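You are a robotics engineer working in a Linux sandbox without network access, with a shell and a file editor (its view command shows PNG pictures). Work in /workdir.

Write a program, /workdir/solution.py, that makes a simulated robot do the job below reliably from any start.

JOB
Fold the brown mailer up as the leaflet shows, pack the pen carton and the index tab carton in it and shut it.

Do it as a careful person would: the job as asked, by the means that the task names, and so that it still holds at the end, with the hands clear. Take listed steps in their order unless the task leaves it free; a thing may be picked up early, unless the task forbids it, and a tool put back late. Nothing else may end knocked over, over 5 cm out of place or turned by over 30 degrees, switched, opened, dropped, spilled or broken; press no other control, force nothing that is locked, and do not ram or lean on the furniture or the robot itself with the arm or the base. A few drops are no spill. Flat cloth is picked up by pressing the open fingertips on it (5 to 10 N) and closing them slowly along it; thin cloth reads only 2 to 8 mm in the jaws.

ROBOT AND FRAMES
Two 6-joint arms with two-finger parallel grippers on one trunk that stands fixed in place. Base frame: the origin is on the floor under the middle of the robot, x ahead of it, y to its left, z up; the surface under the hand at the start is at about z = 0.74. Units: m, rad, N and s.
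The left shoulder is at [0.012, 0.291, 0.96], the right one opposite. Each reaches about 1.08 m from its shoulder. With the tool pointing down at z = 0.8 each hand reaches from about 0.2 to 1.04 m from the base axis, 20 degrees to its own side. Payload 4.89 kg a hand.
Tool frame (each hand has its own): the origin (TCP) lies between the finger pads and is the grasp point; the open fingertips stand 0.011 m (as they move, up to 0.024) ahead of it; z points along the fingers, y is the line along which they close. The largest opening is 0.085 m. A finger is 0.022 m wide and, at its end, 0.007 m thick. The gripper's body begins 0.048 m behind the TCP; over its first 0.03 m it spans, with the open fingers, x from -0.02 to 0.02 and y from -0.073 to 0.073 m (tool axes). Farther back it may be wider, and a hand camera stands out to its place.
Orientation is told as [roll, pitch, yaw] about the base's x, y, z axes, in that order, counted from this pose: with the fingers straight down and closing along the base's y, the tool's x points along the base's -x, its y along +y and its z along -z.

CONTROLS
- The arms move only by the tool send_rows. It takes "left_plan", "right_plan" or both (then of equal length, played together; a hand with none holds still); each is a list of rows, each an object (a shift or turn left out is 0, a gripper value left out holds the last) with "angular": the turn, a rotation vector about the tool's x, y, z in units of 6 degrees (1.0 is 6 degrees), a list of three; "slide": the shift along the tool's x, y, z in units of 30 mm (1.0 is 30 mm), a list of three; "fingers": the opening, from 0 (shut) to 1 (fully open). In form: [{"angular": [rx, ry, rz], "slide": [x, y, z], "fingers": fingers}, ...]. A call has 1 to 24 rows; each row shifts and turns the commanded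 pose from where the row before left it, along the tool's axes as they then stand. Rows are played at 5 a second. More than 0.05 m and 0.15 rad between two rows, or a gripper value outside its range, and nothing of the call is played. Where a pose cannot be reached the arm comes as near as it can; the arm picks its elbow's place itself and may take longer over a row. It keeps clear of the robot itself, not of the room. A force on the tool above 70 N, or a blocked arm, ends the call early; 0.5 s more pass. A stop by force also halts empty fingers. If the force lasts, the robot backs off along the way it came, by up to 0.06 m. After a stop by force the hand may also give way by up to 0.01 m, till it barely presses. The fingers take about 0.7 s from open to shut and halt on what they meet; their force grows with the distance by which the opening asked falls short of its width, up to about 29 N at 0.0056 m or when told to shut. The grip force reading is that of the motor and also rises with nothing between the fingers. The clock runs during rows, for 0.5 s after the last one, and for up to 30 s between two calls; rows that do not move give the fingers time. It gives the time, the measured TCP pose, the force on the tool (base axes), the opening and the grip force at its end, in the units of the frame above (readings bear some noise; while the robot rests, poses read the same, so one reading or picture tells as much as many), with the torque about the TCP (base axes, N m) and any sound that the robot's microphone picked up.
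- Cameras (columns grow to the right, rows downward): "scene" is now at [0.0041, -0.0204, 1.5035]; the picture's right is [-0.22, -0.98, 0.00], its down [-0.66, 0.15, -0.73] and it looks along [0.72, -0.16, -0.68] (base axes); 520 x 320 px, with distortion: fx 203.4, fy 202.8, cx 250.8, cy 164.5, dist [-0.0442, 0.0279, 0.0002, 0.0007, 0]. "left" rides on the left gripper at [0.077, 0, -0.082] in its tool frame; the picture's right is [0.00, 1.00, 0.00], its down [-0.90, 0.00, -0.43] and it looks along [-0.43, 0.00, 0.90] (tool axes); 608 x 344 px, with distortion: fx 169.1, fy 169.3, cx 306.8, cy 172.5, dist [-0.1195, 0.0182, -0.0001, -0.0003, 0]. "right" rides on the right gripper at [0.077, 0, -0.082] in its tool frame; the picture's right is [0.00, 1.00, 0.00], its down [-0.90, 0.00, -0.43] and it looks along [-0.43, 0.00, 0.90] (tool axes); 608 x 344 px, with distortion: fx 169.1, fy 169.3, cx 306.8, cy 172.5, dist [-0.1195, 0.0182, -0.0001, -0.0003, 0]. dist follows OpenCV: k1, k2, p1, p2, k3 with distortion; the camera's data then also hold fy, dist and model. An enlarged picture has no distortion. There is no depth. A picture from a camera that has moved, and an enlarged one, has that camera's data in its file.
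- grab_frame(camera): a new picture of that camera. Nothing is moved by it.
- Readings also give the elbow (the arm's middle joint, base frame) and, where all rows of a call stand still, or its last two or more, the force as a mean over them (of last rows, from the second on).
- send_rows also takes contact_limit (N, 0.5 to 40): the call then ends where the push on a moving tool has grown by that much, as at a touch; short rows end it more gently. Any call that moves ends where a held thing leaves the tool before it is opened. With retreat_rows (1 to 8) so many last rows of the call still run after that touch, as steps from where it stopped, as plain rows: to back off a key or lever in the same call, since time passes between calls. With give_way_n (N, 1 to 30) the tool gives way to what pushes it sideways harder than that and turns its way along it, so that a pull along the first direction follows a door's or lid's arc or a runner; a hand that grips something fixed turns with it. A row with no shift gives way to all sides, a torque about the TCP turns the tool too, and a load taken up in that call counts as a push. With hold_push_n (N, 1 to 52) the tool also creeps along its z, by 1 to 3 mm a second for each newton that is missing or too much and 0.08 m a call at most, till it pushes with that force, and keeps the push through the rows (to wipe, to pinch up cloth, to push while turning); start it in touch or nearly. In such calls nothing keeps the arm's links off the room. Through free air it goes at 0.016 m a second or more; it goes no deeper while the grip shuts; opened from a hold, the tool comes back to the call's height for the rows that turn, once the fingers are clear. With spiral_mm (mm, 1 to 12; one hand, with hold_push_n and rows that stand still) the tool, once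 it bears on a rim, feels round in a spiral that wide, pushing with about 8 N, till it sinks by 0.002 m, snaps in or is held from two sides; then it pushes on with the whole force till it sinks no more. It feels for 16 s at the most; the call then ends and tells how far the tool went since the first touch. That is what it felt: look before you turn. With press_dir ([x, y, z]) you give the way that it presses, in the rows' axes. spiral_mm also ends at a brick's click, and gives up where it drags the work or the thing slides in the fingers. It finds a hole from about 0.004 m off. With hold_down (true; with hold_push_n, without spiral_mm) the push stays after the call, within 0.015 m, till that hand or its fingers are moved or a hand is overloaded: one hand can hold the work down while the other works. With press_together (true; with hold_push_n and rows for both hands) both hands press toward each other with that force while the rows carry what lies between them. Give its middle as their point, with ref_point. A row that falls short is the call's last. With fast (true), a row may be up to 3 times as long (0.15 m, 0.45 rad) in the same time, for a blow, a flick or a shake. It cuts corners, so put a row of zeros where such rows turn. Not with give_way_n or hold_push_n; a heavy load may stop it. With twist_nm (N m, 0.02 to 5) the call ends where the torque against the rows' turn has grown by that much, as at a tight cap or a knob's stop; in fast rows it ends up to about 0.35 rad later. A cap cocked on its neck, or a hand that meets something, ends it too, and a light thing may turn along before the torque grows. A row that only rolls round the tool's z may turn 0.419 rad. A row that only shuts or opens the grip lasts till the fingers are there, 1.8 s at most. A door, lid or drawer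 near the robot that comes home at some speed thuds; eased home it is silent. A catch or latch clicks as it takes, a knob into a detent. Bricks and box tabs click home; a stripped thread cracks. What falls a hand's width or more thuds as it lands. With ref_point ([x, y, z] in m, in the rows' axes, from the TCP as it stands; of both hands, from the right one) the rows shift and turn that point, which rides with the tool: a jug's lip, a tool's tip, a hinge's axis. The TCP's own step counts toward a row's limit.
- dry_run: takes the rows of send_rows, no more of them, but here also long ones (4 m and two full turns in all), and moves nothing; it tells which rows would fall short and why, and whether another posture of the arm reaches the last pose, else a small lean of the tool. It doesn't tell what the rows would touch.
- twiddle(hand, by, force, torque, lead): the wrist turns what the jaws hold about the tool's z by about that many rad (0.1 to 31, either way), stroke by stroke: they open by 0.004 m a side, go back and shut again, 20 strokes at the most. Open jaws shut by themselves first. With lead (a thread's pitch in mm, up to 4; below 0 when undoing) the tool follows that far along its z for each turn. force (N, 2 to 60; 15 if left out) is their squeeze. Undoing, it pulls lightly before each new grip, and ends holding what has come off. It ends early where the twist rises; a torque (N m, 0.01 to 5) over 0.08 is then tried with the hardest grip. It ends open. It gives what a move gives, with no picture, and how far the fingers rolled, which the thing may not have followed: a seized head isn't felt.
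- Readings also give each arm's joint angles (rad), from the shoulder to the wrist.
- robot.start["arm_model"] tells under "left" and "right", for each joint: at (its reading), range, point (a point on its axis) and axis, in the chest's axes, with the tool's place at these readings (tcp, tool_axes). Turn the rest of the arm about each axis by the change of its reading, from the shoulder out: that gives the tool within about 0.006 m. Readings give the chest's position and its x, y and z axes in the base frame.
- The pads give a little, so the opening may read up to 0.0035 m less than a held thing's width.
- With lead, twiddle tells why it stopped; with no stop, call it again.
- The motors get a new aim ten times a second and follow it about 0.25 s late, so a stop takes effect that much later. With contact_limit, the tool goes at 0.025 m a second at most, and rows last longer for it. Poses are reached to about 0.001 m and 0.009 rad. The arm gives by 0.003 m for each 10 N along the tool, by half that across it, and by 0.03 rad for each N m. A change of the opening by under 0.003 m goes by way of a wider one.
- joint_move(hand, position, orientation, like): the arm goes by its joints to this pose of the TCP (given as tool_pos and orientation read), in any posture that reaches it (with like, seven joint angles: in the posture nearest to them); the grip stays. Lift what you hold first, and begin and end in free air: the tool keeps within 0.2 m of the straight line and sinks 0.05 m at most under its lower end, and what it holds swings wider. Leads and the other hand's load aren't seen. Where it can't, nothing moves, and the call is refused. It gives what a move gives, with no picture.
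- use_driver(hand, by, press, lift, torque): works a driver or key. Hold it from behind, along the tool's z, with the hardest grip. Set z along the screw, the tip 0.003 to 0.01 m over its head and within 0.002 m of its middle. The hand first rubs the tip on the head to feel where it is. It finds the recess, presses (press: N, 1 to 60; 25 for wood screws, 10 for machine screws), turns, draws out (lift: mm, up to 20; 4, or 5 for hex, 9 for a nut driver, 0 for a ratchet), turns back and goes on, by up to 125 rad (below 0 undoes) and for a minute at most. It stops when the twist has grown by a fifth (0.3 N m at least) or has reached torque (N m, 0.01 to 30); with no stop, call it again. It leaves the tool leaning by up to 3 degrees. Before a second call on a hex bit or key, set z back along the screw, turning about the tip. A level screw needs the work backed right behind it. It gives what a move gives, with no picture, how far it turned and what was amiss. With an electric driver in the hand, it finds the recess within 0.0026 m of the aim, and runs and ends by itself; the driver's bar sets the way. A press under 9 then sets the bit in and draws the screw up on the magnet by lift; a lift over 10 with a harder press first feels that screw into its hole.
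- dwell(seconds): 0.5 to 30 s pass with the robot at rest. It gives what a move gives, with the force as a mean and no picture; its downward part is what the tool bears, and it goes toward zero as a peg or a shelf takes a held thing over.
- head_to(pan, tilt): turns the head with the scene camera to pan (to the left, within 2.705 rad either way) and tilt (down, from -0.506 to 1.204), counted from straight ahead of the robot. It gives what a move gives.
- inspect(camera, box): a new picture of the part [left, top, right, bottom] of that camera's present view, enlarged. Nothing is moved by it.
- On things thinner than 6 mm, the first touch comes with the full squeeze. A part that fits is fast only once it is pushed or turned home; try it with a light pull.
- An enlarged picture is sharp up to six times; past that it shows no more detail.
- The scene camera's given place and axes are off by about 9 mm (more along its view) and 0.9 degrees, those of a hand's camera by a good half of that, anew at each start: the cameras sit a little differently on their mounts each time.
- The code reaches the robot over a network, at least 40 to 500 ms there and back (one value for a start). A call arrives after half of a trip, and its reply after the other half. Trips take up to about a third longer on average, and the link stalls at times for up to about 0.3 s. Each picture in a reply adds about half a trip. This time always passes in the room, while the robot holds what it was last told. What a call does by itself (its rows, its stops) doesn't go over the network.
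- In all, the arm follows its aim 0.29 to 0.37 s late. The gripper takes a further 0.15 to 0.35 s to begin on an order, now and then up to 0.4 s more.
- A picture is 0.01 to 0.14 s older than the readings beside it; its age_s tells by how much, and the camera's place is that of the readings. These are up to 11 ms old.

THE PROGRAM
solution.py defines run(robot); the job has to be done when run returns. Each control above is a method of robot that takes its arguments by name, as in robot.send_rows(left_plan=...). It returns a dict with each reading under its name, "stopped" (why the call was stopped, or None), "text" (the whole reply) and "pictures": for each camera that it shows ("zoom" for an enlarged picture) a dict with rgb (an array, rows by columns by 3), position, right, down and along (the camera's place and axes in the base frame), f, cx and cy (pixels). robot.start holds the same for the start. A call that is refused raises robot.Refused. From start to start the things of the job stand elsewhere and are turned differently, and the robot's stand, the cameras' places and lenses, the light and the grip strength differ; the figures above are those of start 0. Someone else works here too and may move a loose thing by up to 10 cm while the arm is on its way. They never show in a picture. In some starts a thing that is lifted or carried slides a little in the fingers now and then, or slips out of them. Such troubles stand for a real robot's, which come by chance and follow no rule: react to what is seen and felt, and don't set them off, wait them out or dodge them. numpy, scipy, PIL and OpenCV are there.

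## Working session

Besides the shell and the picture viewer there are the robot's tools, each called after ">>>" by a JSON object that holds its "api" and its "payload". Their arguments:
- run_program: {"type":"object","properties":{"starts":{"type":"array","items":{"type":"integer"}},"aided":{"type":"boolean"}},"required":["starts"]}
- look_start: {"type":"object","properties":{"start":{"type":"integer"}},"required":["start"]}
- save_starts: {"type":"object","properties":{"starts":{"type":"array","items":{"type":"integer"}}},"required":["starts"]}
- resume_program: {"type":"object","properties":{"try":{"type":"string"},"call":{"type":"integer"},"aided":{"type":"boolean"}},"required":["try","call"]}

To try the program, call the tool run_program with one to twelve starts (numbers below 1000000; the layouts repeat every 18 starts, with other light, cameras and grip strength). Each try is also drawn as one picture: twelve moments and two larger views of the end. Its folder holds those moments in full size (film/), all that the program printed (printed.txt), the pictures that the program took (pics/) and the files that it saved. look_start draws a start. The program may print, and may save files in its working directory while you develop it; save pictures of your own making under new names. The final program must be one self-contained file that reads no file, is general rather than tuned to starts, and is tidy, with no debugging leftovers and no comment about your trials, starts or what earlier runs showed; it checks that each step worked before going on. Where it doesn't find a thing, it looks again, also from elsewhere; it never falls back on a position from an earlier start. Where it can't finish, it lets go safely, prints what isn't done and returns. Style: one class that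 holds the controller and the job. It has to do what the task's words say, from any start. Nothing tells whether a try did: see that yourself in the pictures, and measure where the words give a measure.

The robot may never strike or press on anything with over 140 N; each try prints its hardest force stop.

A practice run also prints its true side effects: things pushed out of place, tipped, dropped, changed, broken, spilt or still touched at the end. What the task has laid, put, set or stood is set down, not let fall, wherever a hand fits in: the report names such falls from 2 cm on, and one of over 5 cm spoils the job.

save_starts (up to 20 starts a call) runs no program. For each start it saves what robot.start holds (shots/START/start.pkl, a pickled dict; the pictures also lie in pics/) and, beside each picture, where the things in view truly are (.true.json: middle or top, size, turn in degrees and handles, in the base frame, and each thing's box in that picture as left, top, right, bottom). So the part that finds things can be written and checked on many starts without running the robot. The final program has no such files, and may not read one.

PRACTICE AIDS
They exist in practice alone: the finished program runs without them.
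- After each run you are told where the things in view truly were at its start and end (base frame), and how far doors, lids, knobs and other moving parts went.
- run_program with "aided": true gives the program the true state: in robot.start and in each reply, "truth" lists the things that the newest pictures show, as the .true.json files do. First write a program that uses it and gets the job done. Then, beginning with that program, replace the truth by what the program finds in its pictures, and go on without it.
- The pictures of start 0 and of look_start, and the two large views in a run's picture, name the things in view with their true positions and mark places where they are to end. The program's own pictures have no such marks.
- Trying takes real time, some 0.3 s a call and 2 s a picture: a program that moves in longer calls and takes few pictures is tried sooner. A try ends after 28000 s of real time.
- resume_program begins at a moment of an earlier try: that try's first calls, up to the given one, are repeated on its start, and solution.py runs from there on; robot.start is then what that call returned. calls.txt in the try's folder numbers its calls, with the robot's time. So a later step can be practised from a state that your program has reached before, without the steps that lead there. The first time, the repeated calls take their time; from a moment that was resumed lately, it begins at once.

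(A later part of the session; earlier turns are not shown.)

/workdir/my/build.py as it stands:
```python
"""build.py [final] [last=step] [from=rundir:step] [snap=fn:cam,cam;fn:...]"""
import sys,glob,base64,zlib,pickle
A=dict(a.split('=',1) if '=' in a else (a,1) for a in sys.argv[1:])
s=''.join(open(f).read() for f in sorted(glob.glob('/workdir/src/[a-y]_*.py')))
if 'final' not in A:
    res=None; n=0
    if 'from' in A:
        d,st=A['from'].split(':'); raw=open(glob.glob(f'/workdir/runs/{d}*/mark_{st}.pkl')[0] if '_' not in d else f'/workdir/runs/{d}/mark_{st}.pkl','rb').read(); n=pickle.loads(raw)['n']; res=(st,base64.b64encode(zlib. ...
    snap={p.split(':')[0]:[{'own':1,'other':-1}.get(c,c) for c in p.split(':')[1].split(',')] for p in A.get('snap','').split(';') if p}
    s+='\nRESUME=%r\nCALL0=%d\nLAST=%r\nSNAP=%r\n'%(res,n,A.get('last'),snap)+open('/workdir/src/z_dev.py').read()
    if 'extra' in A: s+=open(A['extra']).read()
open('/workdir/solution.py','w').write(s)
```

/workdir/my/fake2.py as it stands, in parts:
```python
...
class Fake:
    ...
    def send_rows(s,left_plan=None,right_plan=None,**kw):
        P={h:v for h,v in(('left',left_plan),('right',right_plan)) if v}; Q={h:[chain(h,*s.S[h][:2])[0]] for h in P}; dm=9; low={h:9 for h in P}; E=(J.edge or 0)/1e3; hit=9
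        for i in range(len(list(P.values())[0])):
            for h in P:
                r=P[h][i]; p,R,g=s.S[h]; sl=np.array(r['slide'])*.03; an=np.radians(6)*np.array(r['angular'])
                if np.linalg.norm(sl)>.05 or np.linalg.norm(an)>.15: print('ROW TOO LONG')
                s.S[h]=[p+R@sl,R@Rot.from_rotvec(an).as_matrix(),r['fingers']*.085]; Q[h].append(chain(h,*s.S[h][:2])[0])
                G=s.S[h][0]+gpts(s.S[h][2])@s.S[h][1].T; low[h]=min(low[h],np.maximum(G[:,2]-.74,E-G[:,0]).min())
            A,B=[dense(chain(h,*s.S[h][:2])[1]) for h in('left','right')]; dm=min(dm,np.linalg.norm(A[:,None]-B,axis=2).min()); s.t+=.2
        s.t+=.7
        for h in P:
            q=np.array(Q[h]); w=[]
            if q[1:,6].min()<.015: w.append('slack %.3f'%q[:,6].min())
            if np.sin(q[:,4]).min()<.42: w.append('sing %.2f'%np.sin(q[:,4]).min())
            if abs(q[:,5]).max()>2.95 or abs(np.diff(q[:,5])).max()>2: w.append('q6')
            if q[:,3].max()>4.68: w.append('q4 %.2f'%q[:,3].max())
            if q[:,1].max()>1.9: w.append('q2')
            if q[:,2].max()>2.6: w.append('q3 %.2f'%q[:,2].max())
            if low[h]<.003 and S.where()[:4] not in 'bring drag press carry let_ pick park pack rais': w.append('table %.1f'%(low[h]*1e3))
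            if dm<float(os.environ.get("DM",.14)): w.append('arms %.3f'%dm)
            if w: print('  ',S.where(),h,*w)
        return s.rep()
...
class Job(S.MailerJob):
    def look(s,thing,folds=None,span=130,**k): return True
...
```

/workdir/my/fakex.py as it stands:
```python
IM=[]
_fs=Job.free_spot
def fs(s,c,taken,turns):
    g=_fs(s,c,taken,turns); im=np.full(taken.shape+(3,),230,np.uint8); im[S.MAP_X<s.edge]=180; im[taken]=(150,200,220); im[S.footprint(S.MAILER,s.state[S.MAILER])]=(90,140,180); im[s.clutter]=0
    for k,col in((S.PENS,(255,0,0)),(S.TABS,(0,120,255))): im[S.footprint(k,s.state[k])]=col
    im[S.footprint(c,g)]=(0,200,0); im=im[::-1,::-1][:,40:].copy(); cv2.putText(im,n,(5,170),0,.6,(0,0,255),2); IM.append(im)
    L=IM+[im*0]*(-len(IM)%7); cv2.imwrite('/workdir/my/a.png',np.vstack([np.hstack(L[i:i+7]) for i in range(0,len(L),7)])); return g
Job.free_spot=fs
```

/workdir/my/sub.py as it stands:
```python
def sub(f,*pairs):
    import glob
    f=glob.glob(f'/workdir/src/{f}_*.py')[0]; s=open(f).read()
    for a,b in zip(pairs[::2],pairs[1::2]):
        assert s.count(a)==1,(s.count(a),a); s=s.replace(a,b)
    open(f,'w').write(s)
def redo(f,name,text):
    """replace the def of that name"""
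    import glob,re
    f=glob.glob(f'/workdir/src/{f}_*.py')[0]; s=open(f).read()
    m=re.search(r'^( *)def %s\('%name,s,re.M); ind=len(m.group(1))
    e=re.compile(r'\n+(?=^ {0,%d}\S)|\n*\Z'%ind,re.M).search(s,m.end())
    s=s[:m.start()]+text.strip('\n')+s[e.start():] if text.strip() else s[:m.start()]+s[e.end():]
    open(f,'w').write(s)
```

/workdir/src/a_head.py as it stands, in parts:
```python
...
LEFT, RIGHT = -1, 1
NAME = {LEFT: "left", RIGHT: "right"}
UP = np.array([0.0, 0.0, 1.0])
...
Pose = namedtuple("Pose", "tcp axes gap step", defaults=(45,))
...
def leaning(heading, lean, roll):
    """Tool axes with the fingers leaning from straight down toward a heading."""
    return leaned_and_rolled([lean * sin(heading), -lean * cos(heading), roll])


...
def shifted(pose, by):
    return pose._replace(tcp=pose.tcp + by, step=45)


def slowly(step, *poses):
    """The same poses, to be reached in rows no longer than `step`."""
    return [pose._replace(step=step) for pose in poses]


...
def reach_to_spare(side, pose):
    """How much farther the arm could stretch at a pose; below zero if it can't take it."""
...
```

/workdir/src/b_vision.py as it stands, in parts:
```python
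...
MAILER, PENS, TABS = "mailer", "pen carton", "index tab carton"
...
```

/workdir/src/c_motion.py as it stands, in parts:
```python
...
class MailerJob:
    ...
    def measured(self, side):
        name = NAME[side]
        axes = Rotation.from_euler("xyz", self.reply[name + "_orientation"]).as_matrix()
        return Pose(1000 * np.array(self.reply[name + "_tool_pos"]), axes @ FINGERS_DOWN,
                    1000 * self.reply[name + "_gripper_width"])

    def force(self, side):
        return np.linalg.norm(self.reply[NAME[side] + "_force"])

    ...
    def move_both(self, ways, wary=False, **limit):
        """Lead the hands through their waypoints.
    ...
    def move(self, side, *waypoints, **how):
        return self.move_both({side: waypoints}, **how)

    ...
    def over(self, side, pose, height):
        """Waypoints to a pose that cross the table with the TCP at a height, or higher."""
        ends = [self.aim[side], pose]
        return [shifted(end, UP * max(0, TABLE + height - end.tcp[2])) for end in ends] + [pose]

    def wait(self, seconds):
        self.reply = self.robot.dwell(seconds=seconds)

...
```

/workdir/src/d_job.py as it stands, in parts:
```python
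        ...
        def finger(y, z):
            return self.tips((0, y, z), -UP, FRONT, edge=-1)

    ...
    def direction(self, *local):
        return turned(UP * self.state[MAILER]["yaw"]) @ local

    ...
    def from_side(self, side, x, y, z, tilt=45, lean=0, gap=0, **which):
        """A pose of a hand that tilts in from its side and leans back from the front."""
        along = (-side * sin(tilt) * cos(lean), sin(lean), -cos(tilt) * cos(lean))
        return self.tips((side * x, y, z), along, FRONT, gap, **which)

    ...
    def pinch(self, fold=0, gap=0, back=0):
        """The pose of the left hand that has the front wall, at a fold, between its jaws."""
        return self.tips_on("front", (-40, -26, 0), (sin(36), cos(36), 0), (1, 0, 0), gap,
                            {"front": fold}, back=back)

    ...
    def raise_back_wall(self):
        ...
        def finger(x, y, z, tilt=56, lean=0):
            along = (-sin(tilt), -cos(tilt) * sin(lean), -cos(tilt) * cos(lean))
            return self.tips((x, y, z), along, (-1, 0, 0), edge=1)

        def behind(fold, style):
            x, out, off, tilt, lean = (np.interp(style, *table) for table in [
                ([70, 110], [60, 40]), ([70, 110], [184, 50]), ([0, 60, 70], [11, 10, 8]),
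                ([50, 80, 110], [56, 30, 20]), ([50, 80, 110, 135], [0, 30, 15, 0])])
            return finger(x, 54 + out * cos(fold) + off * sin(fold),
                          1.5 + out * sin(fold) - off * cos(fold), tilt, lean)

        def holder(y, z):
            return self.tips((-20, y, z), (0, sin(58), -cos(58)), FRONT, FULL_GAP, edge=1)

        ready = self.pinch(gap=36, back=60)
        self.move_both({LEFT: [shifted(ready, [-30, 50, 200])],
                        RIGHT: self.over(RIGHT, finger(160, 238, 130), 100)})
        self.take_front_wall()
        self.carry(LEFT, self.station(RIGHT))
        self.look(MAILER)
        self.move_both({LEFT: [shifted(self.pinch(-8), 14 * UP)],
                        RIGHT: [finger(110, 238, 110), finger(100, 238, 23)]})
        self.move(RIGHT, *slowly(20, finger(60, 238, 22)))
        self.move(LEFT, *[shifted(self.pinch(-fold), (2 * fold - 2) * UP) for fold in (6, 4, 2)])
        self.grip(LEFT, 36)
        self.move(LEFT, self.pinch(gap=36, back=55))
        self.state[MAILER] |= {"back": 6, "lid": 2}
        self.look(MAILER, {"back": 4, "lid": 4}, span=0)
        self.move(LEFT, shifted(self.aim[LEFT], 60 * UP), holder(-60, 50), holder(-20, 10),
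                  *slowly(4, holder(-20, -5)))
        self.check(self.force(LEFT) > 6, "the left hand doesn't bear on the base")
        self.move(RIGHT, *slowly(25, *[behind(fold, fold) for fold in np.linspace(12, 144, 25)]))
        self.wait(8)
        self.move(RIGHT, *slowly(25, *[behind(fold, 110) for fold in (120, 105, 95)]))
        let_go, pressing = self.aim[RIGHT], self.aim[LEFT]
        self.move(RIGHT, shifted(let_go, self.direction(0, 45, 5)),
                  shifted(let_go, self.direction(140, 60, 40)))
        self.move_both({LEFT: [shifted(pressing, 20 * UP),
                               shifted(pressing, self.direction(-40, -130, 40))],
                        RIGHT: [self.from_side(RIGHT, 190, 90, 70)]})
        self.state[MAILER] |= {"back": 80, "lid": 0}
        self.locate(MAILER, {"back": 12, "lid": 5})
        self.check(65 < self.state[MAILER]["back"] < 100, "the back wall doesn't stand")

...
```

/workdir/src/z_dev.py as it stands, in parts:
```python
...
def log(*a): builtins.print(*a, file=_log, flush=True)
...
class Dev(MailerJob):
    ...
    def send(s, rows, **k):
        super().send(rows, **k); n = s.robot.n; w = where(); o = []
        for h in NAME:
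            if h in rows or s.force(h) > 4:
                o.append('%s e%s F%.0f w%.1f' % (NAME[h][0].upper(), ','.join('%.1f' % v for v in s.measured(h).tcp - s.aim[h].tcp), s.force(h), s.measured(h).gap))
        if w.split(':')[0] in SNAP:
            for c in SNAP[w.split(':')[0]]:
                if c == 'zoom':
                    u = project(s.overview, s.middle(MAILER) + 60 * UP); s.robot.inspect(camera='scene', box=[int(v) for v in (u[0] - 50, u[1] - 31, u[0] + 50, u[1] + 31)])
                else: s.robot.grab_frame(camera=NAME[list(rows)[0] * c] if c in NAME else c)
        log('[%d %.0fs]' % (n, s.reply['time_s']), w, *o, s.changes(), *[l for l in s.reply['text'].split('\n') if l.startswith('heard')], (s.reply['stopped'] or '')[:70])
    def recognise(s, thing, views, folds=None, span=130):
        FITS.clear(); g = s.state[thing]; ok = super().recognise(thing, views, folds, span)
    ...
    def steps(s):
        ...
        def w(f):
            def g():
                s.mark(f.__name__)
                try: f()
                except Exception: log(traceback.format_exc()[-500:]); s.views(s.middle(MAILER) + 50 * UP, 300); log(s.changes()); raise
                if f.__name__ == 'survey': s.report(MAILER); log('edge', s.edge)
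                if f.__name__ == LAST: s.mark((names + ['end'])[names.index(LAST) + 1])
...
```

```bash
cd /workdir; PYTHONPATH=my python - <<'E'
from sub import *
sub('d','''RIGHT: self.over(RIGHT, finger(160, 238, 130), 100)})''','''RIGHT: self.over(RIGHT, finger(120, 200, 130), 100)})''',
'''shifted(self.pinch(-8), 14 * UP)''','''shifted(self.pinch(-10), 17 * UP)''',
'''for fold in (6, 4, 2)])''','''for fold in (8, 6, 4, 2)])''',
'''        self.state[MAILER] |= {"back": 6, "lid": 2}
        self.look(MAILER, {"back": 4, "lid": 4}, span=0)
''','',
'''np.linspace(12, 144, 25)]))
        self.wait(8)
        self.move(RIGHT, *slowly(25, *[behind(fold, 110) for fold in (120, 105, 95)]))
        let_go, pressing = self.aim[RIGHT], self.aim[LEFT]
        self.move(RIGHT, shifted(let_go, self.direction(0, 45, 5)),
                  shifted(let_go, self.direction(140, 60, 40)))
        self.move_both({LEFT: [shifted(pressing, 20 * UP),
                               shifted(pressing, self.direction(-40, -130, 40))],
                        RIGHT: [self.from_side(RIGHT, 190, 90, 70)]})
        self.state[MAILER] |= {"back": 80, "lid": 0}
''','''np.linspace(12, 135, 23)]))
        self.move(LEFT, holder(-20, 8), holder(-150, 45))
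        self.move(RIGHT, *[behind(fold, fold) for fold in np.linspace(138, self.CREASE, 6)])
        self.wait(self.HOLD)
        self.move(RIGHT, *slowly(25, *[behind(fold, 135) for fold in (145, 135)],
                                 *[behind(fold, 110) for fold in (120, 105, 95)]))
        let_go = self.aim[RIGHT]
        self.move(RIGHT, shifted(let_go, self.direction(0, 45, 5)),
                  shifted(let_go, self.direction(140, 60, 40)), self.from_side(RIGHT, 190, 90, 70))
        self.state[MAILER] |= {"back": 88, "lid": 0}
''','''65 < self.state[MAILER]["back"] < 100''','''65 < self.state[MAILER]["back"] < 110''')
sub('z',"*[l for l in s.reply['text'].split('\\n') if l.startswith('heard')]","*[l[:200] for l in s.reply['text'].split('\\n') if not l.startswith(('left_', 'right_', 'time_s', 'chest', 'head '))]",
"""'%s e%s F%.0f w%.1f' % (NAME[h][0].upper(), ','.join('%.1f' % v for v in s.measured(h).tcp - s.aim[h].tcp), s.force(h), s.measured(h).gap))""",
"""'%s%s F%.0f w%.0f' % (NAME[h][0].upper(), ' e' + ','.join('%.0f' % v for v in e) if np.linalg.norm(e := s.measured(h).tcp - s.aim[h].tcp) > 2.5 else '', s.force(h), s.measured(h).gap))""",
"log(traceback.format_exc()[-500:])","log(traceback.format_exc()[-(150 if 'Setback' in traceback.format_exc() else 700):])")
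E
cat > my/x.py <<'E'

_sv = Dev.make_room
def make_room(s):
    y = s.state[MAILER]['yaw']
    s.CREASE, s.HOLD = (158, 10) if s.edge > 660 else (152, 10) if y > -45 else (158, 25) if y > -60 else (165, 10)
    log('VARIANT', s.CREASE, s.HOLD)
    if s.edge > 660:
      for ax in (leaning(0, 0, 0), leaning(80, 56, 80 - 180)):
        for sl in (22, 18, 15, 12, 9):
            x = 800
            while reach_to_spare(RIGHT, p := Pose(np.array([x, -450, 880.]), ax, 0)) > sl: x += .5
            a = s.aim[RIGHT]
            r = s.robot.dry_run(right_plan=[{'slide': (a.axes.T @ (p.tcp - a.tcp) / 30).tolist(), 'angular': (Rotation.from_matrix(a.axes.T @ ax).as_rotvec(degrees=True) / 6).tolist()}])
            log('DRY', sl, x, r['text'][:300])
    _sv(s)
Dev.make_room = make_room
E
sed -i "s/w.append('slack %.3f'%q\[:,6\].min())/w.append('slack %.3f row %d\/%d'%(q[:,6].min(),q[:,6].argmin(),len(q)-1))/; s/q\[1:,6\].min()<.015/q[1:,6].min()<.02/" my/fake2.py; echo "Job.CREASE=160; Job.HOLD=10" > my/fakex.py
python my/build.py extra=my/x.py; python my/fake2.py 5
```

```text
start 5
   raise_front_wall:1011 left slack 0.017 row 22/22
   raise_front_wall:1013 left slack 0.017 row 0/6
  edge 687.0 -695 t 352 parkp(162,-65,43)(133,-40,-17) push(125,-337,-97) dragm(32,-317,-97) dragi(209,-195,-83)
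```

>>> {"api": "run_program", "payload": {"starts": [5,11,12,13], "aided": true}}

```text
start 5: the program ran to its end; ended at 424 s after 241 calls; force stops 0; side effects: order box left side is still touched; order box left inner is still touched; picture: runs/037_start5/film.png
truly, at the start (base frame, m): brown mailer middle [0.814, -0.382, 0.741], turned -82.0 degrees; pen carton middle [0.851, -0.066, 0.749], turned 43.0 degrees; brown mailer inside top [0.818, -0.382, 0.743], turned -82.0 degrees; index tab carton middle [1.039, -0.155, 0.749], turned -86.0 degrees; figure six block middle [0.78, 0.082, 0.765], turned -93.0 degrees; figure two block middle [0.77, 0.172, 0.765], turned -84.0 degrees; figure three block middle [0.89, 0.057, 0.765], turned -85.0 degrees; word block middle [0.77, 0.282, 0.765], turned -92.0 degrees; brown mailer left inner wall middle [0.787, -0.193, 0.741], turned to 0.0 degrees (shut 90.0, open 0.0); brown mailer right front ear middle [0.747, -0.506, 0.741], turned to -0.0 degrees (shut 90.0, open 0.0); brown mailer front wall middle [0.73, -0.394, 0.741], turned to 0.0 degrees (shut 90.0, open 0.0); brown mailer left wall top middle [0.792, -0.226, 0.741], turned to 0.0 degrees (shut 90.0, open 0.0); grooved post middle [1.0, 0.049, 0.798], turned -180.0 degrees; grooved post middle [1.0, 0.101, 0.798], turned -180.0 degrees; sign foot middle [0.9, 0.28, 0.771], turned -90.0 degrees; brown mailer left front ear middle [0.715, -0.281, 0.741], turned to -0.0 degrees (shut 90.0, open 0.0)
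truly, at the end (base frame, m): brown mailer middle [0.75, -0.162, 0.742], turned -90.0 degrees; pen carton middle [0.778, -0.16, 0.753], turned 90.0 degrees; brown mailer inside top [0.754, -0.162, 0.743], turned -90.0 degrees; index tab carton middle [0.732, -0.151, 0.762], turned -91.0 degrees; brown mailer left wall top middle [0.75, -0.072, 0.804], turned to 82.1 degrees (shut 90.0, open 0.0); brown mailer left inner wall middle [0.75, -0.075, 0.774], turned to 98.3 degrees (shut 90.0, open 0.0); brown mailer left outer wall middle [0.75, -0.069, 0.773], turned to 89.6 degrees (shut 90.0, open 0.0); brown mailer left front ear middle [0.718, -0.072, 0.773], turned to 89.5 degrees (shut 90.0, open 0.0); brown mailer right wall top middle [0.75, -0.252, 0.803], turned to 83.5 degrees (shut 90.0, open 0.0); brown mailer right inner wall middle [0.75, -0.248, 0.773], turned to 95.8 degrees (shut 90.0, open 0.0); brown mailer left back ear middle [0.833, -0.048, 0.743], turned to 0.3 degrees (shut 90.0, open 0.0); brown mailer right outer wall middle [0.75, -0.256, 0.772], turned to 89.5 degrees (shut 90.0, open 0.0); brown mailer front wall middle [0.694, -0.162, 0.772], turned to 86.5 degrees (shut 90.0, open 0.0); brown mailer back wall middle [0.835, -0.162, 0.742], turned to 0.3 degrees (shut 90.0, open 0.0); brown mailer right back ear middle [0.834, -0.275, 0.742], turned to 1.0 degrees (shut 90.0, open 0.0); figure six block middle [0.78, 0.082, 0.765], turned -93.0 degrees
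truly, parts that move: brown mailer left inner wall turns from 90 (shut) to 0 (open) degrees: 0 at the start, 0 to 109.7 on the way, 98.3 at the end; brown mailer right front ear turns from 90 (shut) to 0 (open) degrees: -0 at the start, -0 to 155.8 on the way, 89.4 at the end; brown mailer front wall turns from 90 (shut) to 0 (open) degrees: 0 at the start, -3.2 to 110.1 on the way, 86.5 at the end; brown mailer left wall top turns from 90 (shut) to 0 (open) degrees: 0 at the start, 0 to 99.1 on the way, 82.1 at the end; brown mailer left front ear turns from 90 (shut) to 0 (open) degrees: -0 at the start, -0 to 154.5 on the way, 89.5 at the end; brown mailer back wall turns from 90 (shut) to 0 (open) degrees: -0 at the start, -0.4 to 3.6 on the way, 0.3 at the end; brown mailer left outer wall turns from 90 (shut) to 0 (open) degrees: -0 at the start, -0 to 90.1 on the way, 89.6 at the end; brown mailer left back ear turns from 90 (shut) to 0 (open) degrees: 0 at the start, 0 to 0.3 on the way, 0.3 at the end
Stopped: the right wing isn't folded. Not done: folding the lid's flaps, shutting the lid.

start 11: the program ran to its end; ended at 338 s after 210 calls; force stops 0; side effects: order box left side is still touched; order box left inner is still touched; picture: runs/037_start11/film.png
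truly, at the start (base frame, m): brown mailer middle [0.783, -0.419, 0.741], turned -51.0 degrees; pen carton middle [0.778, -0.088, 0.749], turned 3.0 degrees; brown mailer inside top [0.786, -0.416, 0.743], turned -51.0 degrees; index tab carton middle [0.933, -0.111, 0.749], turned 23.0 degrees; figure six block middle [0.68, 0.082, 0.765], turned -93.0 degrees; figure two block middle [0.67, 0.172, 0.765], turned -84.0 degrees; figure three block middle [0.79, 0.057, 0.765], turned -85.0 degrees; brown mailer left front ear middle [0.647, -0.382, 0.741], turned to -0.0 degrees (shut 90.0, open 0.0); word block middle [0.67, 0.282, 0.765], turned -92.0 degrees; grooved post middle [0.9, 0.049, 0.798], turned -180.0 degrees; brown mailer left inner wall middle [0.663, -0.27, 0.741], turned to 0.0 degrees (shut 90.0, open 0.0); brown mailer front wall middle [0.718, -0.472, 0.741], turned to 0.0 degrees (shut 90.0, open 0.0); brown mailer left wall top middle [0.684, -0.296, 0.741], turned to 0.0 degrees (shut 90.0, open 0.0)
truly, at the end (base frame, m): brown mailer middle [0.65, -0.262, 0.742], turned -90.0 degrees; pen carton middle [0.678, -0.259, 0.752], turned 91.0 degrees; brown mailer inside top [0.654, -0.262, 0.743], turned -90.0 degrees; index tab carton middle [0.625, -0.259, 0.752], turned -90.0 degrees; brown mailer left wall top middle [0.65, -0.172, 0.804], turned to 82.9 degrees (shut 90.0, open 0.0); brown mailer left inner wall middle [0.65, -0.175, 0.774], turned to 97.6 degrees (shut 90.0, open 0.0); brown mailer left outer wall middle [0.65, -0.169, 0.773], turned to 89.6 degrees (shut 90.0, open 0.0); brown mailer left front ear middle [0.618, -0.172, 0.773], turned to 89.5 degrees (shut 90.0, open 0.0); brown mailer right wall top middle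 [0.65, -0.352, 0.803], turned to 88.3 degrees (shut 90.0, open 0.0); brown mailer left back ear middle [0.733, -0.148, 0.742], turned to 0.5 degrees (shut 90.0, open 0.0); brown mailer right inner wall middle [0.649, -0.349, 0.773], turned to 91.0 degrees (shut 90.0, open 0.0); brown mailer right outer wall middle [0.649, -0.356, 0.772], turned to 89.5 degrees (shut 90.0, open 0.0); brown mailer front wall middle [0.594, -0.262, 0.772], turned to 86.7 degrees (shut 90.0, open 0.0); brown mailer back wall middle [0.734, -0.262, 0.742], turned to 0.1 degrees (shut 90.0, open 0.0); brown mailer right back ear middle [0.733, -0.376, 0.742], turned to 0.7 degrees (shut 90.0, open 0.0); brown mailer left lid wing middle [0.817, -0.158, 0.742], turned to 0.3 degrees (shut 90.0, open 0.0)
truly, parts that move: brown mailer left front ear turns from 90 (shut) to 0 (open) degrees: -0 at the start, -0 to 155.5 on the way, 89.5 at the end; brown mailer left inner wall turns from 90 (shut) to 0 (open) degrees: 0 at the start, 0 to 100.3 on the way, 97.6 at the end; brown mailer front wall turns from 90 (shut) to 0 (open) degrees: 0 at the start, -3.3 to 114.9 on the way, 86.7 at the end; brown mailer left wall top turns from 90 (shut) to 0 (open) degrees: 0 at the start, 0 to 99.2 on the way, 82.9 at the end; brown mailer back wall turns from 90 (shut) to 0 (open) degrees: -0 at the start, -0.4 to 4.7 on the way, 0.1 at the end; brown mailer left back ear turns from 90 (shut) to 0 (open) degrees: 0 at the start, 0 to 0.5 on the way, 0.5 at the end; brown mailer lid turns from 90 (shut) to 0 (open) degrees: -0 at the start, -0.1 to 5 on the way, 0 at the end; brown mailer left lid wing turns from 90 (shut) to 0 (open) degrees: 0 at the start, 0 to 0.3 on the way, 0.3 at the end
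Stopped: the right wing isn't folded. Not done: folding the lid's flaps, shutting the lid.

start 12: the program ran to its end; ended at 382 s after 215 calls; force stops 0; side effects: order box left side is still touched; order box left inner is still touched; picture: runs/037_start12/film.png
truly, at the start (base frame, m): brown mailer middle [0.738, -0.421, 0.741], turned -85.0 degrees; pen carton middle [0.918, -0.195, 0.749], turned 3.0 degrees; brown mailer inside top [0.741, -0.421, 0.743], turned -85.0 degrees; index tab carton middle [0.843, -0.098, 0.749], turned -174.0 degrees; figure six block middle [0.68, 0.132, 0.765], turned -93.0 degrees; figure three block middle [0.79, 0.107, 0.765], turned -85.0 degrees; brown mailer front wall middle [0.654, -0.428, 0.741], turned to 0.0 degrees (shut 90.0, open 0.0); brown mailer right front ear middle [0.664, -0.541, 0.741], turned to -0.0 degrees (shut 90.0, open 0.0); figure two block middle [0.67, 0.222, 0.765], turned -84.0 degrees; brown mailer left front ear middle [0.645, -0.315, 0.741], turned to -0.0 degrees (shut 90.0, open 0.0); brown mailer left inner wall middle [0.721, -0.231, 0.741], turned to 0.0 degrees (shut 90.0, open 0.0); grooved post middle [0.9, 0.099, 0.798], turned -180.0 degrees; grooved post middle [0.9, 0.151, 0.798], turned -180.0 degrees; brown mailer left wall top middle [0.724, -0.264, 0.741], turned to 0.0 degrees (shut 90.0, open 0.0); brown mailer right outer wall middle [0.748, -0.545, 0.741], turned to -0.0 degrees (shut 90.0, open 0.0); post holder middle [0.9, 0.125, 0.755], turned -90.0 degrees
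truly, at the end (base frame, m): brown mailer middle [0.648, -0.261, 0.742], turned -90.0 degrees; pen carton middle [0.676, -0.26, 0.752], turned 90.0 degrees; brown mailer inside top [0.652, -0.261, 0.743], turned -90.0 degrees; index tab carton middle [0.627, -0.26, 0.752], turned 90.0 degrees; brown mailer left wall top middle [0.649, -0.171, 0.803], turned to 81.9 degrees (shut 90.0, open 0.0); brown mailer left inner wall middle [0.649, -0.174, 0.773], turned to 98.6 degrees (shut 90.0, open 0.0); brown mailer left outer wall middle [0.649, -0.167, 0.772], turned to 89.7 degrees (shut 90.0, open 0.0); brown mailer right wall top middle [0.648, -0.351, 0.803], turned to 86.5 degrees (shut 90.0, open 0.0); brown mailer left back ear middle [0.732, -0.147, 0.742], turned to 0.5 degrees (shut 90.0, open 0.0); brown mailer right inner wall middle [0.648, -0.347, 0.773], turned to 92.8 degrees (shut 90.0, open 0.0); brown mailer right outer wall middle [0.648, -0.354, 0.772], turned to 89.5 degrees (shut 90.0, open 0.0); brown mailer front wall middle [0.592, -0.26, 0.772], turned to 86.6 degrees (shut 90.0, open 0.0); brown mailer back wall middle [0.733, -0.261, 0.742], turned to 0.0 degrees (shut 90.0, open 0.0); brown mailer right back ear middle [0.731, -0.375, 0.742], turned to 0.6 degrees (shut 90.0, open 0.0); brown mailer left lid wing middle [0.817, -0.157, 0.742], turned to 0.3 degrees (shut 90.0, open 0.0); brown mailer right lid wing middle [0.816, -0.366, 0.742], turned to 1.1 degrees (shut 90.0, open 0.0)
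truly, parts that move: brown mailer front wall turns from 90 (shut) to 0 (open) degrees: 0 at the start, -3.2 to 120.4 on the way, 86.6 at the end; brown mailer right front ear turns from 90 (shut) to 0 (open) degrees: -0 at the start, -0 to 157.2 on the way, 89.4 at the end; brown mailer left front ear turns from 90 (shut) to 0 (open) degrees: -0 at the start, -0 to 155 on the way, 89.5 at the end; brown mailer left inner wall turns from 90 (shut) to 0 (open) degrees: 0 at the start, 0 to 109.2 on the way, 98.6 at the end; brown mailer left wall top turns from 90 (shut) to 0 (open) degrees: 0 at the start, 0 to 99.2 on the way, 81.9 at the end; brown mailer right outer wall turns from 90 (shut) to 0 (open) degrees: -0 at the start, -0 to 90.1 on the way, 89.5 at the end; brown mailer left back ear turns from 90 (shut) to 0 (open) degrees: 0 at the start, 0 to 0.5 on the way, 0.5 at the end; brown mailer back wall turns from 90 (shut) to 0 (open) degrees: -0 at the start, -0.3 to 3.7 on the way, 0 at the end
Stopped: the right wing isn't folded. Not done: folding the lid's flaps, shutting the lid.

start 13: the program ran to its end; ended at 129 s after 81 calls; force stops 0; side effects: none; picture: runs/037_start13/film.png
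truly, at the start (base frame, m): brown mailer middle [0.749, -0.268, 0.741], turned -38.0 degrees; pen carton middle [0.692, 0.023, 0.749], turned -109.0 degrees; brown mailer inside top [0.751, -0.265, 0.743], turned -38.0 degrees; index tab carton middle [0.867, 0.056, 0.749], turned -45.0 degrees; figure six block middle [0.68, 0.182, 0.765], turned -93.0 degrees; figure two block middle [0.67, 0.272, 0.765], turned -84.0 degrees; brown mailer left front ear middle [0.608, -0.265, 0.741], turned to -0.0 degrees (shut 90.0, open 0.0); brown mailer front wall middle [0.697, -0.335, 0.741], turned to 0.0 degrees (shut 90.0, open 0.0); figure three block middle [0.79, 0.157, 0.765], turned -85.0 degrees; word block middle [0.67, 0.382, 0.765], turned -92.0 degrees; brown mailer left outer wall middle [0.65, -0.193, 0.741], turned to -0.0 degrees (shut 90.0, open 0.0); brown mailer left wall top middle [0.624, -0.172, 0.741], turned to 0.0 degrees (shut 90.0, open 0.0); brown mailer left inner wall middle [0.597, -0.152, 0.741], turned to 0.0 degrees (shut 90.0, open 0.0); brown mailer left back ear middle [0.709, -0.133, 0.741], turned to 0.0 degrees (shut 90.0, open 0.0); brown mailer right front ear middle [0.788, -0.404, 0.741], turned to -0.0 degrees (shut 90.0, open 0.0); grooved post middle [0.9, 0.149, 0.798], turned -180.0 degrees
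truly, at the end (base frame, m): brown mailer middle [0.234, -0.432, 0.083], turned 28.0 degrees; pen carton middle [0.692, 0.023, 0.749], turned -109.0 degrees; index tab carton middle [0.867, 0.056, 0.749], turned -45.0 degrees
truly, parts that move: brown mailer left front ear turns from 90 (shut) to 0 (open) degrees: -0 at the start, -0 to 0.6 on the way, 0.6 at the end; brown mailer front wall turns from 90 (shut) to 0 (open) degrees: 0 at the start, -3.3 to 1.9 on the way, 1.2 at the end; brown mailer left outer wall turns from 90 (shut) to 0 (open) degrees: -0 at the start, -0.1 to -0 on the way, -0.1 at the end; brown mailer left wall top turns from 90 (shut) to 0 (open) degrees: 0 at the start, 0 to 0 on the way, 0 at the end; brown mailer left inner wall turns from 90 (shut) to 0 (open) degrees: 0 at the start, 0 to 0 on the way, 0 at the end; brown mailer left back ear turns from 90 (shut) to 0 (open) degrees: 0 at the start, -0.7 to 0 on the way, -0.7 at the end; brown mailer right front ear turns from 90 (shut) to 0 (open) degrees: -0 at the start, -0 to -0 on the way, 0 at the end; brown mailer right outer wall turns from 90 (shut) to 0 (open) degrees: -0 at the start, -0 to -0 on the way, 0 at the end
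Stopped: the mailer isn't to be seen. Not done: folding the back wall, folding the front wall, folding the side walls, packing the cartons, folding the lid's flaps, shutting the lid.
```

```bash
cd /workdir; grep DRY runs/037_start5/log.txt | cut -c1-260; for s in 13 11; do sed -n '/carry:9/,/MARK raise_front/p' runs/037_start$s/log.txt | head -18| cut -c1-200; done; grep -h "raise_back_wall:98[4-9]" runs/037_start12/log.txt runs/036_start{1,13}/log.txt
```

```text
DRY 22 948.0 every row is in reach
DRY 18 952.5 every row is in reach
DRY 15 955.5 every row is in reach
DRY 12 958.5 every row is in reach
DRY 9 961.5 every row is in reach
DRY 22 960.5 every row is in reach
DRY 18 964.5 every row is in reach
DRY 15 968.0 every row is in reach
DRY 12 971.0 every row is in reach
DRY 9 974.0 every row is in reach
[48 68s] carry:939 L F2 w3  left joints allow a turn about the tool's z of: [4.538, -1.396] 
  SEE[51] raise_back_wall:983 mai ok 490/737 490/737 (619,-315,-106) err 1.4 -0.7 0.1 | 
[52 70s] raise_back_wall:984 L F1 w3 R F1 w0 fw=-3 left joints allow a turn about the tool's z of: [4.538, -1.571] right joints allow a turn about the tool's z of: [1.92, -4.014] 
[53 72s] raise_back_wall:986 R F3 w0  right joints allow a turn about the tool's z of: [1.745, -4.189] 
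[54 73s] raise_back_wall:987 L F2 w3 fw=2 left joints allow a turn about the tool's z of: [4.538, -1.396] 
[55 75s] raise_back_wall:988 L F0 w36 bw=2 left joints allow a turn about the tool's z of: [4.538, -1.396] 
[56 76s] raise_back_wall:989 L F1 w36  left joints allow a turn about the tool's z of: [4.538, -1.396] 
[57 80s] raise_back_wall:990 L e1,0,8 F16 w86 bw=6 l=4 left joints allow a turn about the tool's z of: [3.316, -2.618] 
[58 86s] raise_back_wall:993 L e1,0,7 F15 w86 R F7 w0 bw=134 right joints allow a turn about the tool's z of: [1.396, -4.538] 
[59 88s] raise_back_wall:994 L F1 w85 l=15 left joints allow a turn about the tool's z of: [3.491, -2.618] 
[60 90s] raise_back_wall:995 R F1 w0  right joints allow a turn about the tool's z of: [1.396, -4.538] 
[62 102s] raise_back_wall:997 R F1 w0  right joints allow a turn about the tool's z of: [1.396, -4.538] 
[63 106s] raise_back_wall:1000 R F0 w0  right joints allow a turn about the tool's z of: [3.491, -2.443] 
  SEE[66] raise_back_wall:1003 mai NO 10/559 14/457 (619,-315,-106) err 385.1 117.5 -134.1 tilt134 back=88(134) lid=0(15) | 
[67 111s] look_round:632 R F0 w86  right joints allow a turn about the tool's z of: [3.142, -2.967] 
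  SEE[70] search:696 mai NO 7/511 42/600 (619,-315,-106) err 385.1 117.5 -134.1 tilt134 back=88(134) lid=0(15) | 
[71 118s] look_round:632 R F1 w86  right joints allow a turn about the tool's z of: [1.92, -4.014] 
  SEE[74] search:696 mai NO 14/575 43/332 (619,-315,-106) err 385.1 117.5 -134.1 tilt134 back=88(134) lid=0(15) | 
[44 61s] carry:939 L F1 w3  left joints allow a turn about the tool's z of: [4.538, -1.396] 
  SEE[47] raise_back_wall:983 mai ok 372/822 372/822 (619,-368,-106) err -0.3 0.2 -0.0 | 
[48 63s] raise_back_wall:984 L F1 w3 R F1 w0 fw=-3 left joints allow a turn about the tool's z of: [4.538, -1.571] right joints allow a turn about the tool's z of: [1.92, -4.014] 
[49 64s] raise_back_wall:986 L e-2,3,-1 F11 w3 R F10 w0  right joints allow a turn about the tool's z of: [1.92, -4.014] 
[50 66s] raise_back_wall:987 L F6 w3 R F8 w0 fw=2 bw=5 l=5 rlw=7 left joints allow a turn about the tool's z of: [4.538, -1.396] 
[51 67s] raise_back_wall:988 L F1 w36 bw=1 l=1 rlw=0 left joints allow a turn about the tool's z of: [4.538, -1.396] 
[52 68s] raise_back_wall:989 L F1 w36  left joints allow a turn about the tool's z of: [4.538, -1.396] 
[53 73s] raise_back_wall:990 L e0,-1,7 F13 w86  left joints allow a turn about the tool's z of: [3.316, -2.618] 
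[54 78s] raise_back_wall:993 L e0,-1,7 F12 w86 R F1 w0  right joints allow a turn about the tool's z of: [1.571, -4.363] 
[55 80s] raise_back_wall:994 L F2 w85  left joints allow a turn about the tool's z of: [3.491, -2.443] 
[56 82s] raise_back_wall:995 R F1 w0  right joints allow a turn about the tool's z of: [1.571, -4.363] 
[58 109s] raise_back_wall:997 R F1 w0  right joints allow a turn about the tool's z of: [1.571, -4.363] 
[59 114s] raise_back_wall:1000 R F1 w0  right joints allow a turn about the tool's z of: [3.665, -2.269] 
  SEE[62] raise_back_wall:1003 mai ok 280/555 280/556 (633,-361,-104) err -0.2 1.0 0.2 back=94(0) lid=13(-0) | 
MARK raise_front_wall call 62 real 194
[98 183s] carry:939 R F1 w9  right joints allow a turn about the tool's z of: [3.665, -2.269] 
  SEE[101] fold_sides:1100 mai ok 203/442 203/442 (622,-365,-72) err -0.8 -0.0 0.1 back=88(0) lid=19(0) front=87(87) | 
[102 188s] fold_ear:1031 L F1 w0  left joints allow a turn about the tool's z of: [4.189, -1.92] 
[61 91s] raise_back_wall:984 L F1 w2 R F1 w0 fw=-3 left joints allow a turn about the tool's z of: [4.538, -1.571] right joints allow a turn about the tool's z of: [1.92, -4.014] 
[62 92s] raise_back_wall:986 L e-1,3,-1 F9 w2 R F9 w0  right joints allow a turn about the tool's z of: [1.92, -4.014] 
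[63 94s] raise_back_wall:987 L F4 w2 R F5 w0 fw=3 bw=4 l=3 rlw=8 left joints allow a turn about the tool's z of: [4.538, -1.396] 
[64 96s] raise_back_wall:988 L F1 w36 fw=1 bw=2 l=2 rlw=0 left joints allow a turn about the tool's z of: [4.538, -1.396] 
[65 97s] raise_back_wall:989 L F1 w36  left joints allow a turn about the tool's z of: [4.538, -1.396] 
[70 119s] raise_back_wall:984 L e1.0,0.8,-1.1 F1 w3.1 R e0.5,0.5,-2.0 F0 w0.0 fw=-3 
[71 120s] raise_back_wall:986 R e1.1,1.3,-1.9 F1 w0.0  
[72 122s] raise_back_wall:987 L e1.0,0.6,-0.4 F1 w2.9 fw=2 bw=2 
[73 124s] raise_back_wall:988 L e1.1,0.7,-0.3 F0 w36.0  
[74 125s] raise_back_wall:989 L e0.8,0.2,-0.2 F1 w36.0  
[52 68s] raise_back_wall:984 L e-0.3,-0.0,-0.7 F1 w3.5 R e0.2,1.9,0.8 F0 w0.2 fw=-3 
[53 69s] raise_back_wall:986 R e0.4,0.9,0.3 F1 w0.2  
[54 70s] raise_back_wall:987 L e-0.3,0.4,-0.4 F2 w2.8 fw=2 bw=2 
[55 71s] raise_back_wall:988 L e-0.3,0.4,-0.4 F1 w36.1  
[56 72s] raise_back_wall:989 L e-1.1,0.9,0.3 F1 w36.1  
```

```bash
cd /workdir; cat > my/L <<'E'
#!/bin/bash
# L run from to
sed -n "/${2:-.}/,/${3:-END real}/p" /workdir/runs/$1/log.txt | sed 's/\(left\|right\) joints allow[^]]*\]//g; s/ \+/ /g' | cut -c1-${W:-150}
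E
chmod +x my/L; my/L 037_start11 "MARK fold_sides" | grep -v "fold_ear\|roll_side"; my/L 037_start5 "MARK pack_c" "MARK fold_lid" | tail -32
```

```text
MARK fold_sides call 76 real 247
 SEE[85] fold_side:1085 mai ok 244/567 (632,-359,-104) err -0.7 1.5 0.3 back=83(0) lid=28(-0) | 
[90 168s] press_side_wall_home:1071 R e-1,2,3 F8 w17 rwt=74 riw=96 
[91 171s] press_side_wall_home:1072 R F4 w11 rwt=86 riw=93 heard: click, click stopped in row 4 (right hand): the held thing left the tool; the comman
[92 172s] press_side_wall_home:1072 L F4 w3 R F7 w10 
[93 173s] press_side_wall_home:1073 R F8 w10 
[94 175s] press_side_wall_home:1075 R e-0,-0,17 F42 w10 rwt=88 
[95 177s] press_side_wall_home:1079 L F5 w3 R F6 w10 riw=92 
[96 178s] let_go:1092 L F1 w34 
[97 181s] let_go:1093 L F1 w0 
[98 183s] carry:939 R F1 w9 
 SEE[101] fold_sides:1100 mai ok 203/442 203/442 (622,-365,-72) err -0.8 -0.0 0.1 back=88(0) lid=19(0) front=87(87) | 
 SEE[110] fold_side:1085 mai ok 175/475 (622,-364,-72) err -1.0 1.3 0.1 back=88(0) lid=19(0) | 
[115 217s] press_side_wall_home:1071 L e1,-2,6 F9 w18 R e1,3,-0 F6 w9 liw=91 lwt=78 
[116 219s] press_side_wall_home:1072 L e0,-2,10 F18 w10 liw=100 lwt=80 heard: click, click 
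[117 225s] press_side_wall_home:1073 L e0,-2,10 F18 w10 
[118 227s] press_side_wall_home:1075 L e1,-2,23 F39 w10 
[119 229s] press_side_wall_home:1079 L F1 w10 liw=98 lwt=82 
[120 230s] let_go:1092 L F1 w34 
[121 233s] let_go:1093 L e2,-1,2 F1 w0 
[122 234s] carry:939 R F0 w9 
[123 236s] let_go:1092 R F0 w34 
[124 239s] let_go:1093 R F1 w0 
 SEE[127] fold_sides:1105 mai ok 345/632 345/632 (647,-436,-90) err -0.9 1.0 0.1 back=80(0) lid=24(0) | 
MARK pack_cartons call 127 real 506
[128 242s] pack_cartons:1108 L e3,0,0 F0 w85 R F1 w85 
[129 244s] pack:881 R F0 w85 
 SEE[132] pack:882 pen ok 116/138 (776,-87,3) err -1.6 0.8 0.3 | 
[133 247s] pick:842 R e-2,2,1 F1 w63 
 SEE[136] pick:843 pen ok 125/138 (777,-87,3) err -0.8 1.3 0.4 | 
[137 248s] pick:846 R F1 w63 
[138 249s] pick:847 R F1 w63 
[139 251s] pick:848 R F2 w44 
[140 256s] pack:885 R F1 w44 
 SEE[143] pack:887 mai ok 239/518 239/518 (647,-436,-90) err -0.9 0.7 0.2 back=80(0) lid=24(0) | 
[144 261s] pack:888 R F0 w44 
[145 263s] pack:889 R F0 w50 
[146 265s] pack:890 R F1 w50 
 SEE[149] pack:892 mai ok 289/518 289/518 (645,-436,-90) err -0.8 0.8 0.3 back=80(0) lid=26(0) | 
[150 272s] push_pens_back:903 R F1 w0 
[151 273s] push_pens_back:903 R F1 w0 
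 SEE[154] pack:896 mai ok 338/576 338/576 (646,-435,-90) err -0.3 1.1 0.3 back=83(0) lid=29(0) | 
 SEE[157] pack:897 pen ok 106/138 (675,-433,-89) err -0.3 0.6 0.9 | 
[158 277s] pack:881 R F2 w85 
 SEE[161] pack:882 ind ok 60/90 60/90 (932,-110,23) err -1.1 0.8 -0.1 | 
 SEE[164] pick:837 ind ok 60/90 60/90 (932,-110,23) err -1.1 0.8 0.0 | 
[165 283s] drag:812 R e-1,2,1 F0 w0 
 SEE[168] pick:840 ind ok 80/90 (851,-133,23) err -1.4 1.5 0.2 | 
[169 287s] pick:842 R e-1,2,2 F1 w85 
 SEE[172] pick:843 ind ok 74/90 (850,-134,23) err -1.8 0.8 -0.1 | 
[173 289s] pick:846 R e-1,2,2 F1 w85 
[174 290s] pick:847 R e-1,2,1 F1 w85 
[175 292s] pick:848 R e-1,2,2 F1 w80 
[176 298s] pack:885 R F1 w80 
[177 298s] pack:885 R F1 w80 
 SEE[180] pack:887 mai ok 321/586 321/586 (646,-435,-90) err -0.2 1.0 0.3 back=87(0) lid=31(0) | 
[181 304s] pack:888 R e1,2,7 F2 w80 stopped in row 9 (right hand): the force on the tool changed by as much as was asked; the commanded pose now lies 
[182 305s] pack:889 R F1 w85 
[183 307s] pack:890 R F1 w85 
 SEE[186] pack:896 mai ok 322/583 322/583 (646,-435,-90) err -0.5 0.9 0.3 back=79(0) lid=29(0) | 
 SEE[189] pack:897 ind ok 39/90 39/90 (621,-434,-89) err -0.8 -0.3 0.7 | 
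MARK fold_lid call 189 real 615
[190 311s] fold_lid:1171 R F1 w0 
[191 314s] fold_lid:1172 L F1 w0 
 SEE[194] fold_lid:1173 mai ok 348/636 348/636 (646,-436,-90) err -0.5 0.7 -0.0 back=74(0) lid=35(0) | 
[195 318s] fold_lid:1174 L F1 w34 
[196 319s] fold_lid:1176 L F1 w10 
[197 322s] carry:939 L F1 w10 
[198 323s] fold_lid:1178 R F1 w0 
 SEE[201] fold_lid:1179 mai ok 241/511 241/511 (649,-261,-90) err -1.2 0.4 0.1 back=71(0) lid=38(0) | 
[202 329s] crease_wing:1121 R F1 w0 
[203 331s] crease_wing:1123 R F1 w45 
[204 333s] crease_wing:1124 R F1 w45 
[205 334s] crease_wing:1126 R F1 w31 
[206 336s] crease_wing:1126 R F1 w15 
[207 337s] crease_wing:1126 R F0 w0 
^^^^^^^^^^^^^^^^^^^^^^^^^^^^^^^
 File "solution.py", line 609, in check
 raise Setback(otherwise)
<run_path>.Setback: the right wing isn't folded


END real 672
[168 312s] pick:847 R F1 w63 
[169 314s] pick:848 R F1 w44 
[170 320s] pack:885 R F1 w44 
[171 321s] pack:885 R e2,2,1 F1 w44 
 SEE[174] pack:887 mai ok 231/449 231/449 (745,-373,-90) err -0.6 0.5 0.5 back=102(0) lid=5(-0) | 
[175 328s] pack:888 R F1 w44 
[176 330s] pack:889 R F1 w51 
[177 332s] pack:890 R F1 w51 
 SEE[180] pack:892 mai ok 248/459 248/459 (745,-373,-90) err -1.0 0.7 0.3 back=106(0) lid=-1(-0) | 
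[181 340s] push_pens_back:903 R F1 w0 
[182 341s] push_pens_back:903 R e2,2,0 F0 w0 
 SEE[185] pack:896 mai ok 314/528 314/528 (746,-373,-90) err -1.0 0.6 0.2 back=106(0) lid=-1(-0) | 
 SEE[188] pack:897 pen ok 108/138 (774,-371,-90) err -1.0 0.6 -0.1 | 
[189 348s] pack:881 R e2,2,1 F1 w85 
 SEE[192] pack:882 ind ok 51/90 51/90 (1037,-155,-86) err -2.4 0.0 0.5 | 
 SEE[195] pick:837 ind ok 50/90 50/90 (1036,-155,-86) err -2.7 0.0 -0.0 | 
[196 357s] drag:812 R e3,1,2 F3 w0 
[197 359s] drag:812 R e3,-0,-0 F1 w0 
 SEE[200] pick:840 ind ok 85/90 (858,-206,-85) err -1.2 1.1 -0.3 | 
[201 363s] pick:842 R F0 w85 
 SEE[204] pick:843 ind ok 70/90 (858,-206,-84) err -1.4 1.4 0.5 | 
[205 366s] pick:846 R F1 w85 
[206 367s] pick:847 R F1 w85 
[207 370s] pick:848 R F1 w80 
[208 374s] pack:885 R F1 w80 
 SEE[211] pack:887 mai ok 286/498 284/498 (738,-380,-87) err -0.8 0.6 0.4 back=107(0) lid=-3(-0) | 
[212 380s] pack:888 R e2,1,19 F1 w80 stopped in row 8 (right hand): the force on the tool changed by as much as was asked; the commanded pose now lies
[213 382s] pack:889 R F1 w85 
[214 384s] pack:890 R F0 w85 
 SEE[217] pack:896 mai ok 302/532 302/532 (739,-380,-87) err -0.6 0.4 0.2 back=105(0) lid=-7(-0) | 
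 SEE[220] pack:897 ind NO 23/90 22/90 (717,-381,-87) err -3.5 -10.4 3.2 tilt24 | 
MARK fold_lid call 220 real 757
```

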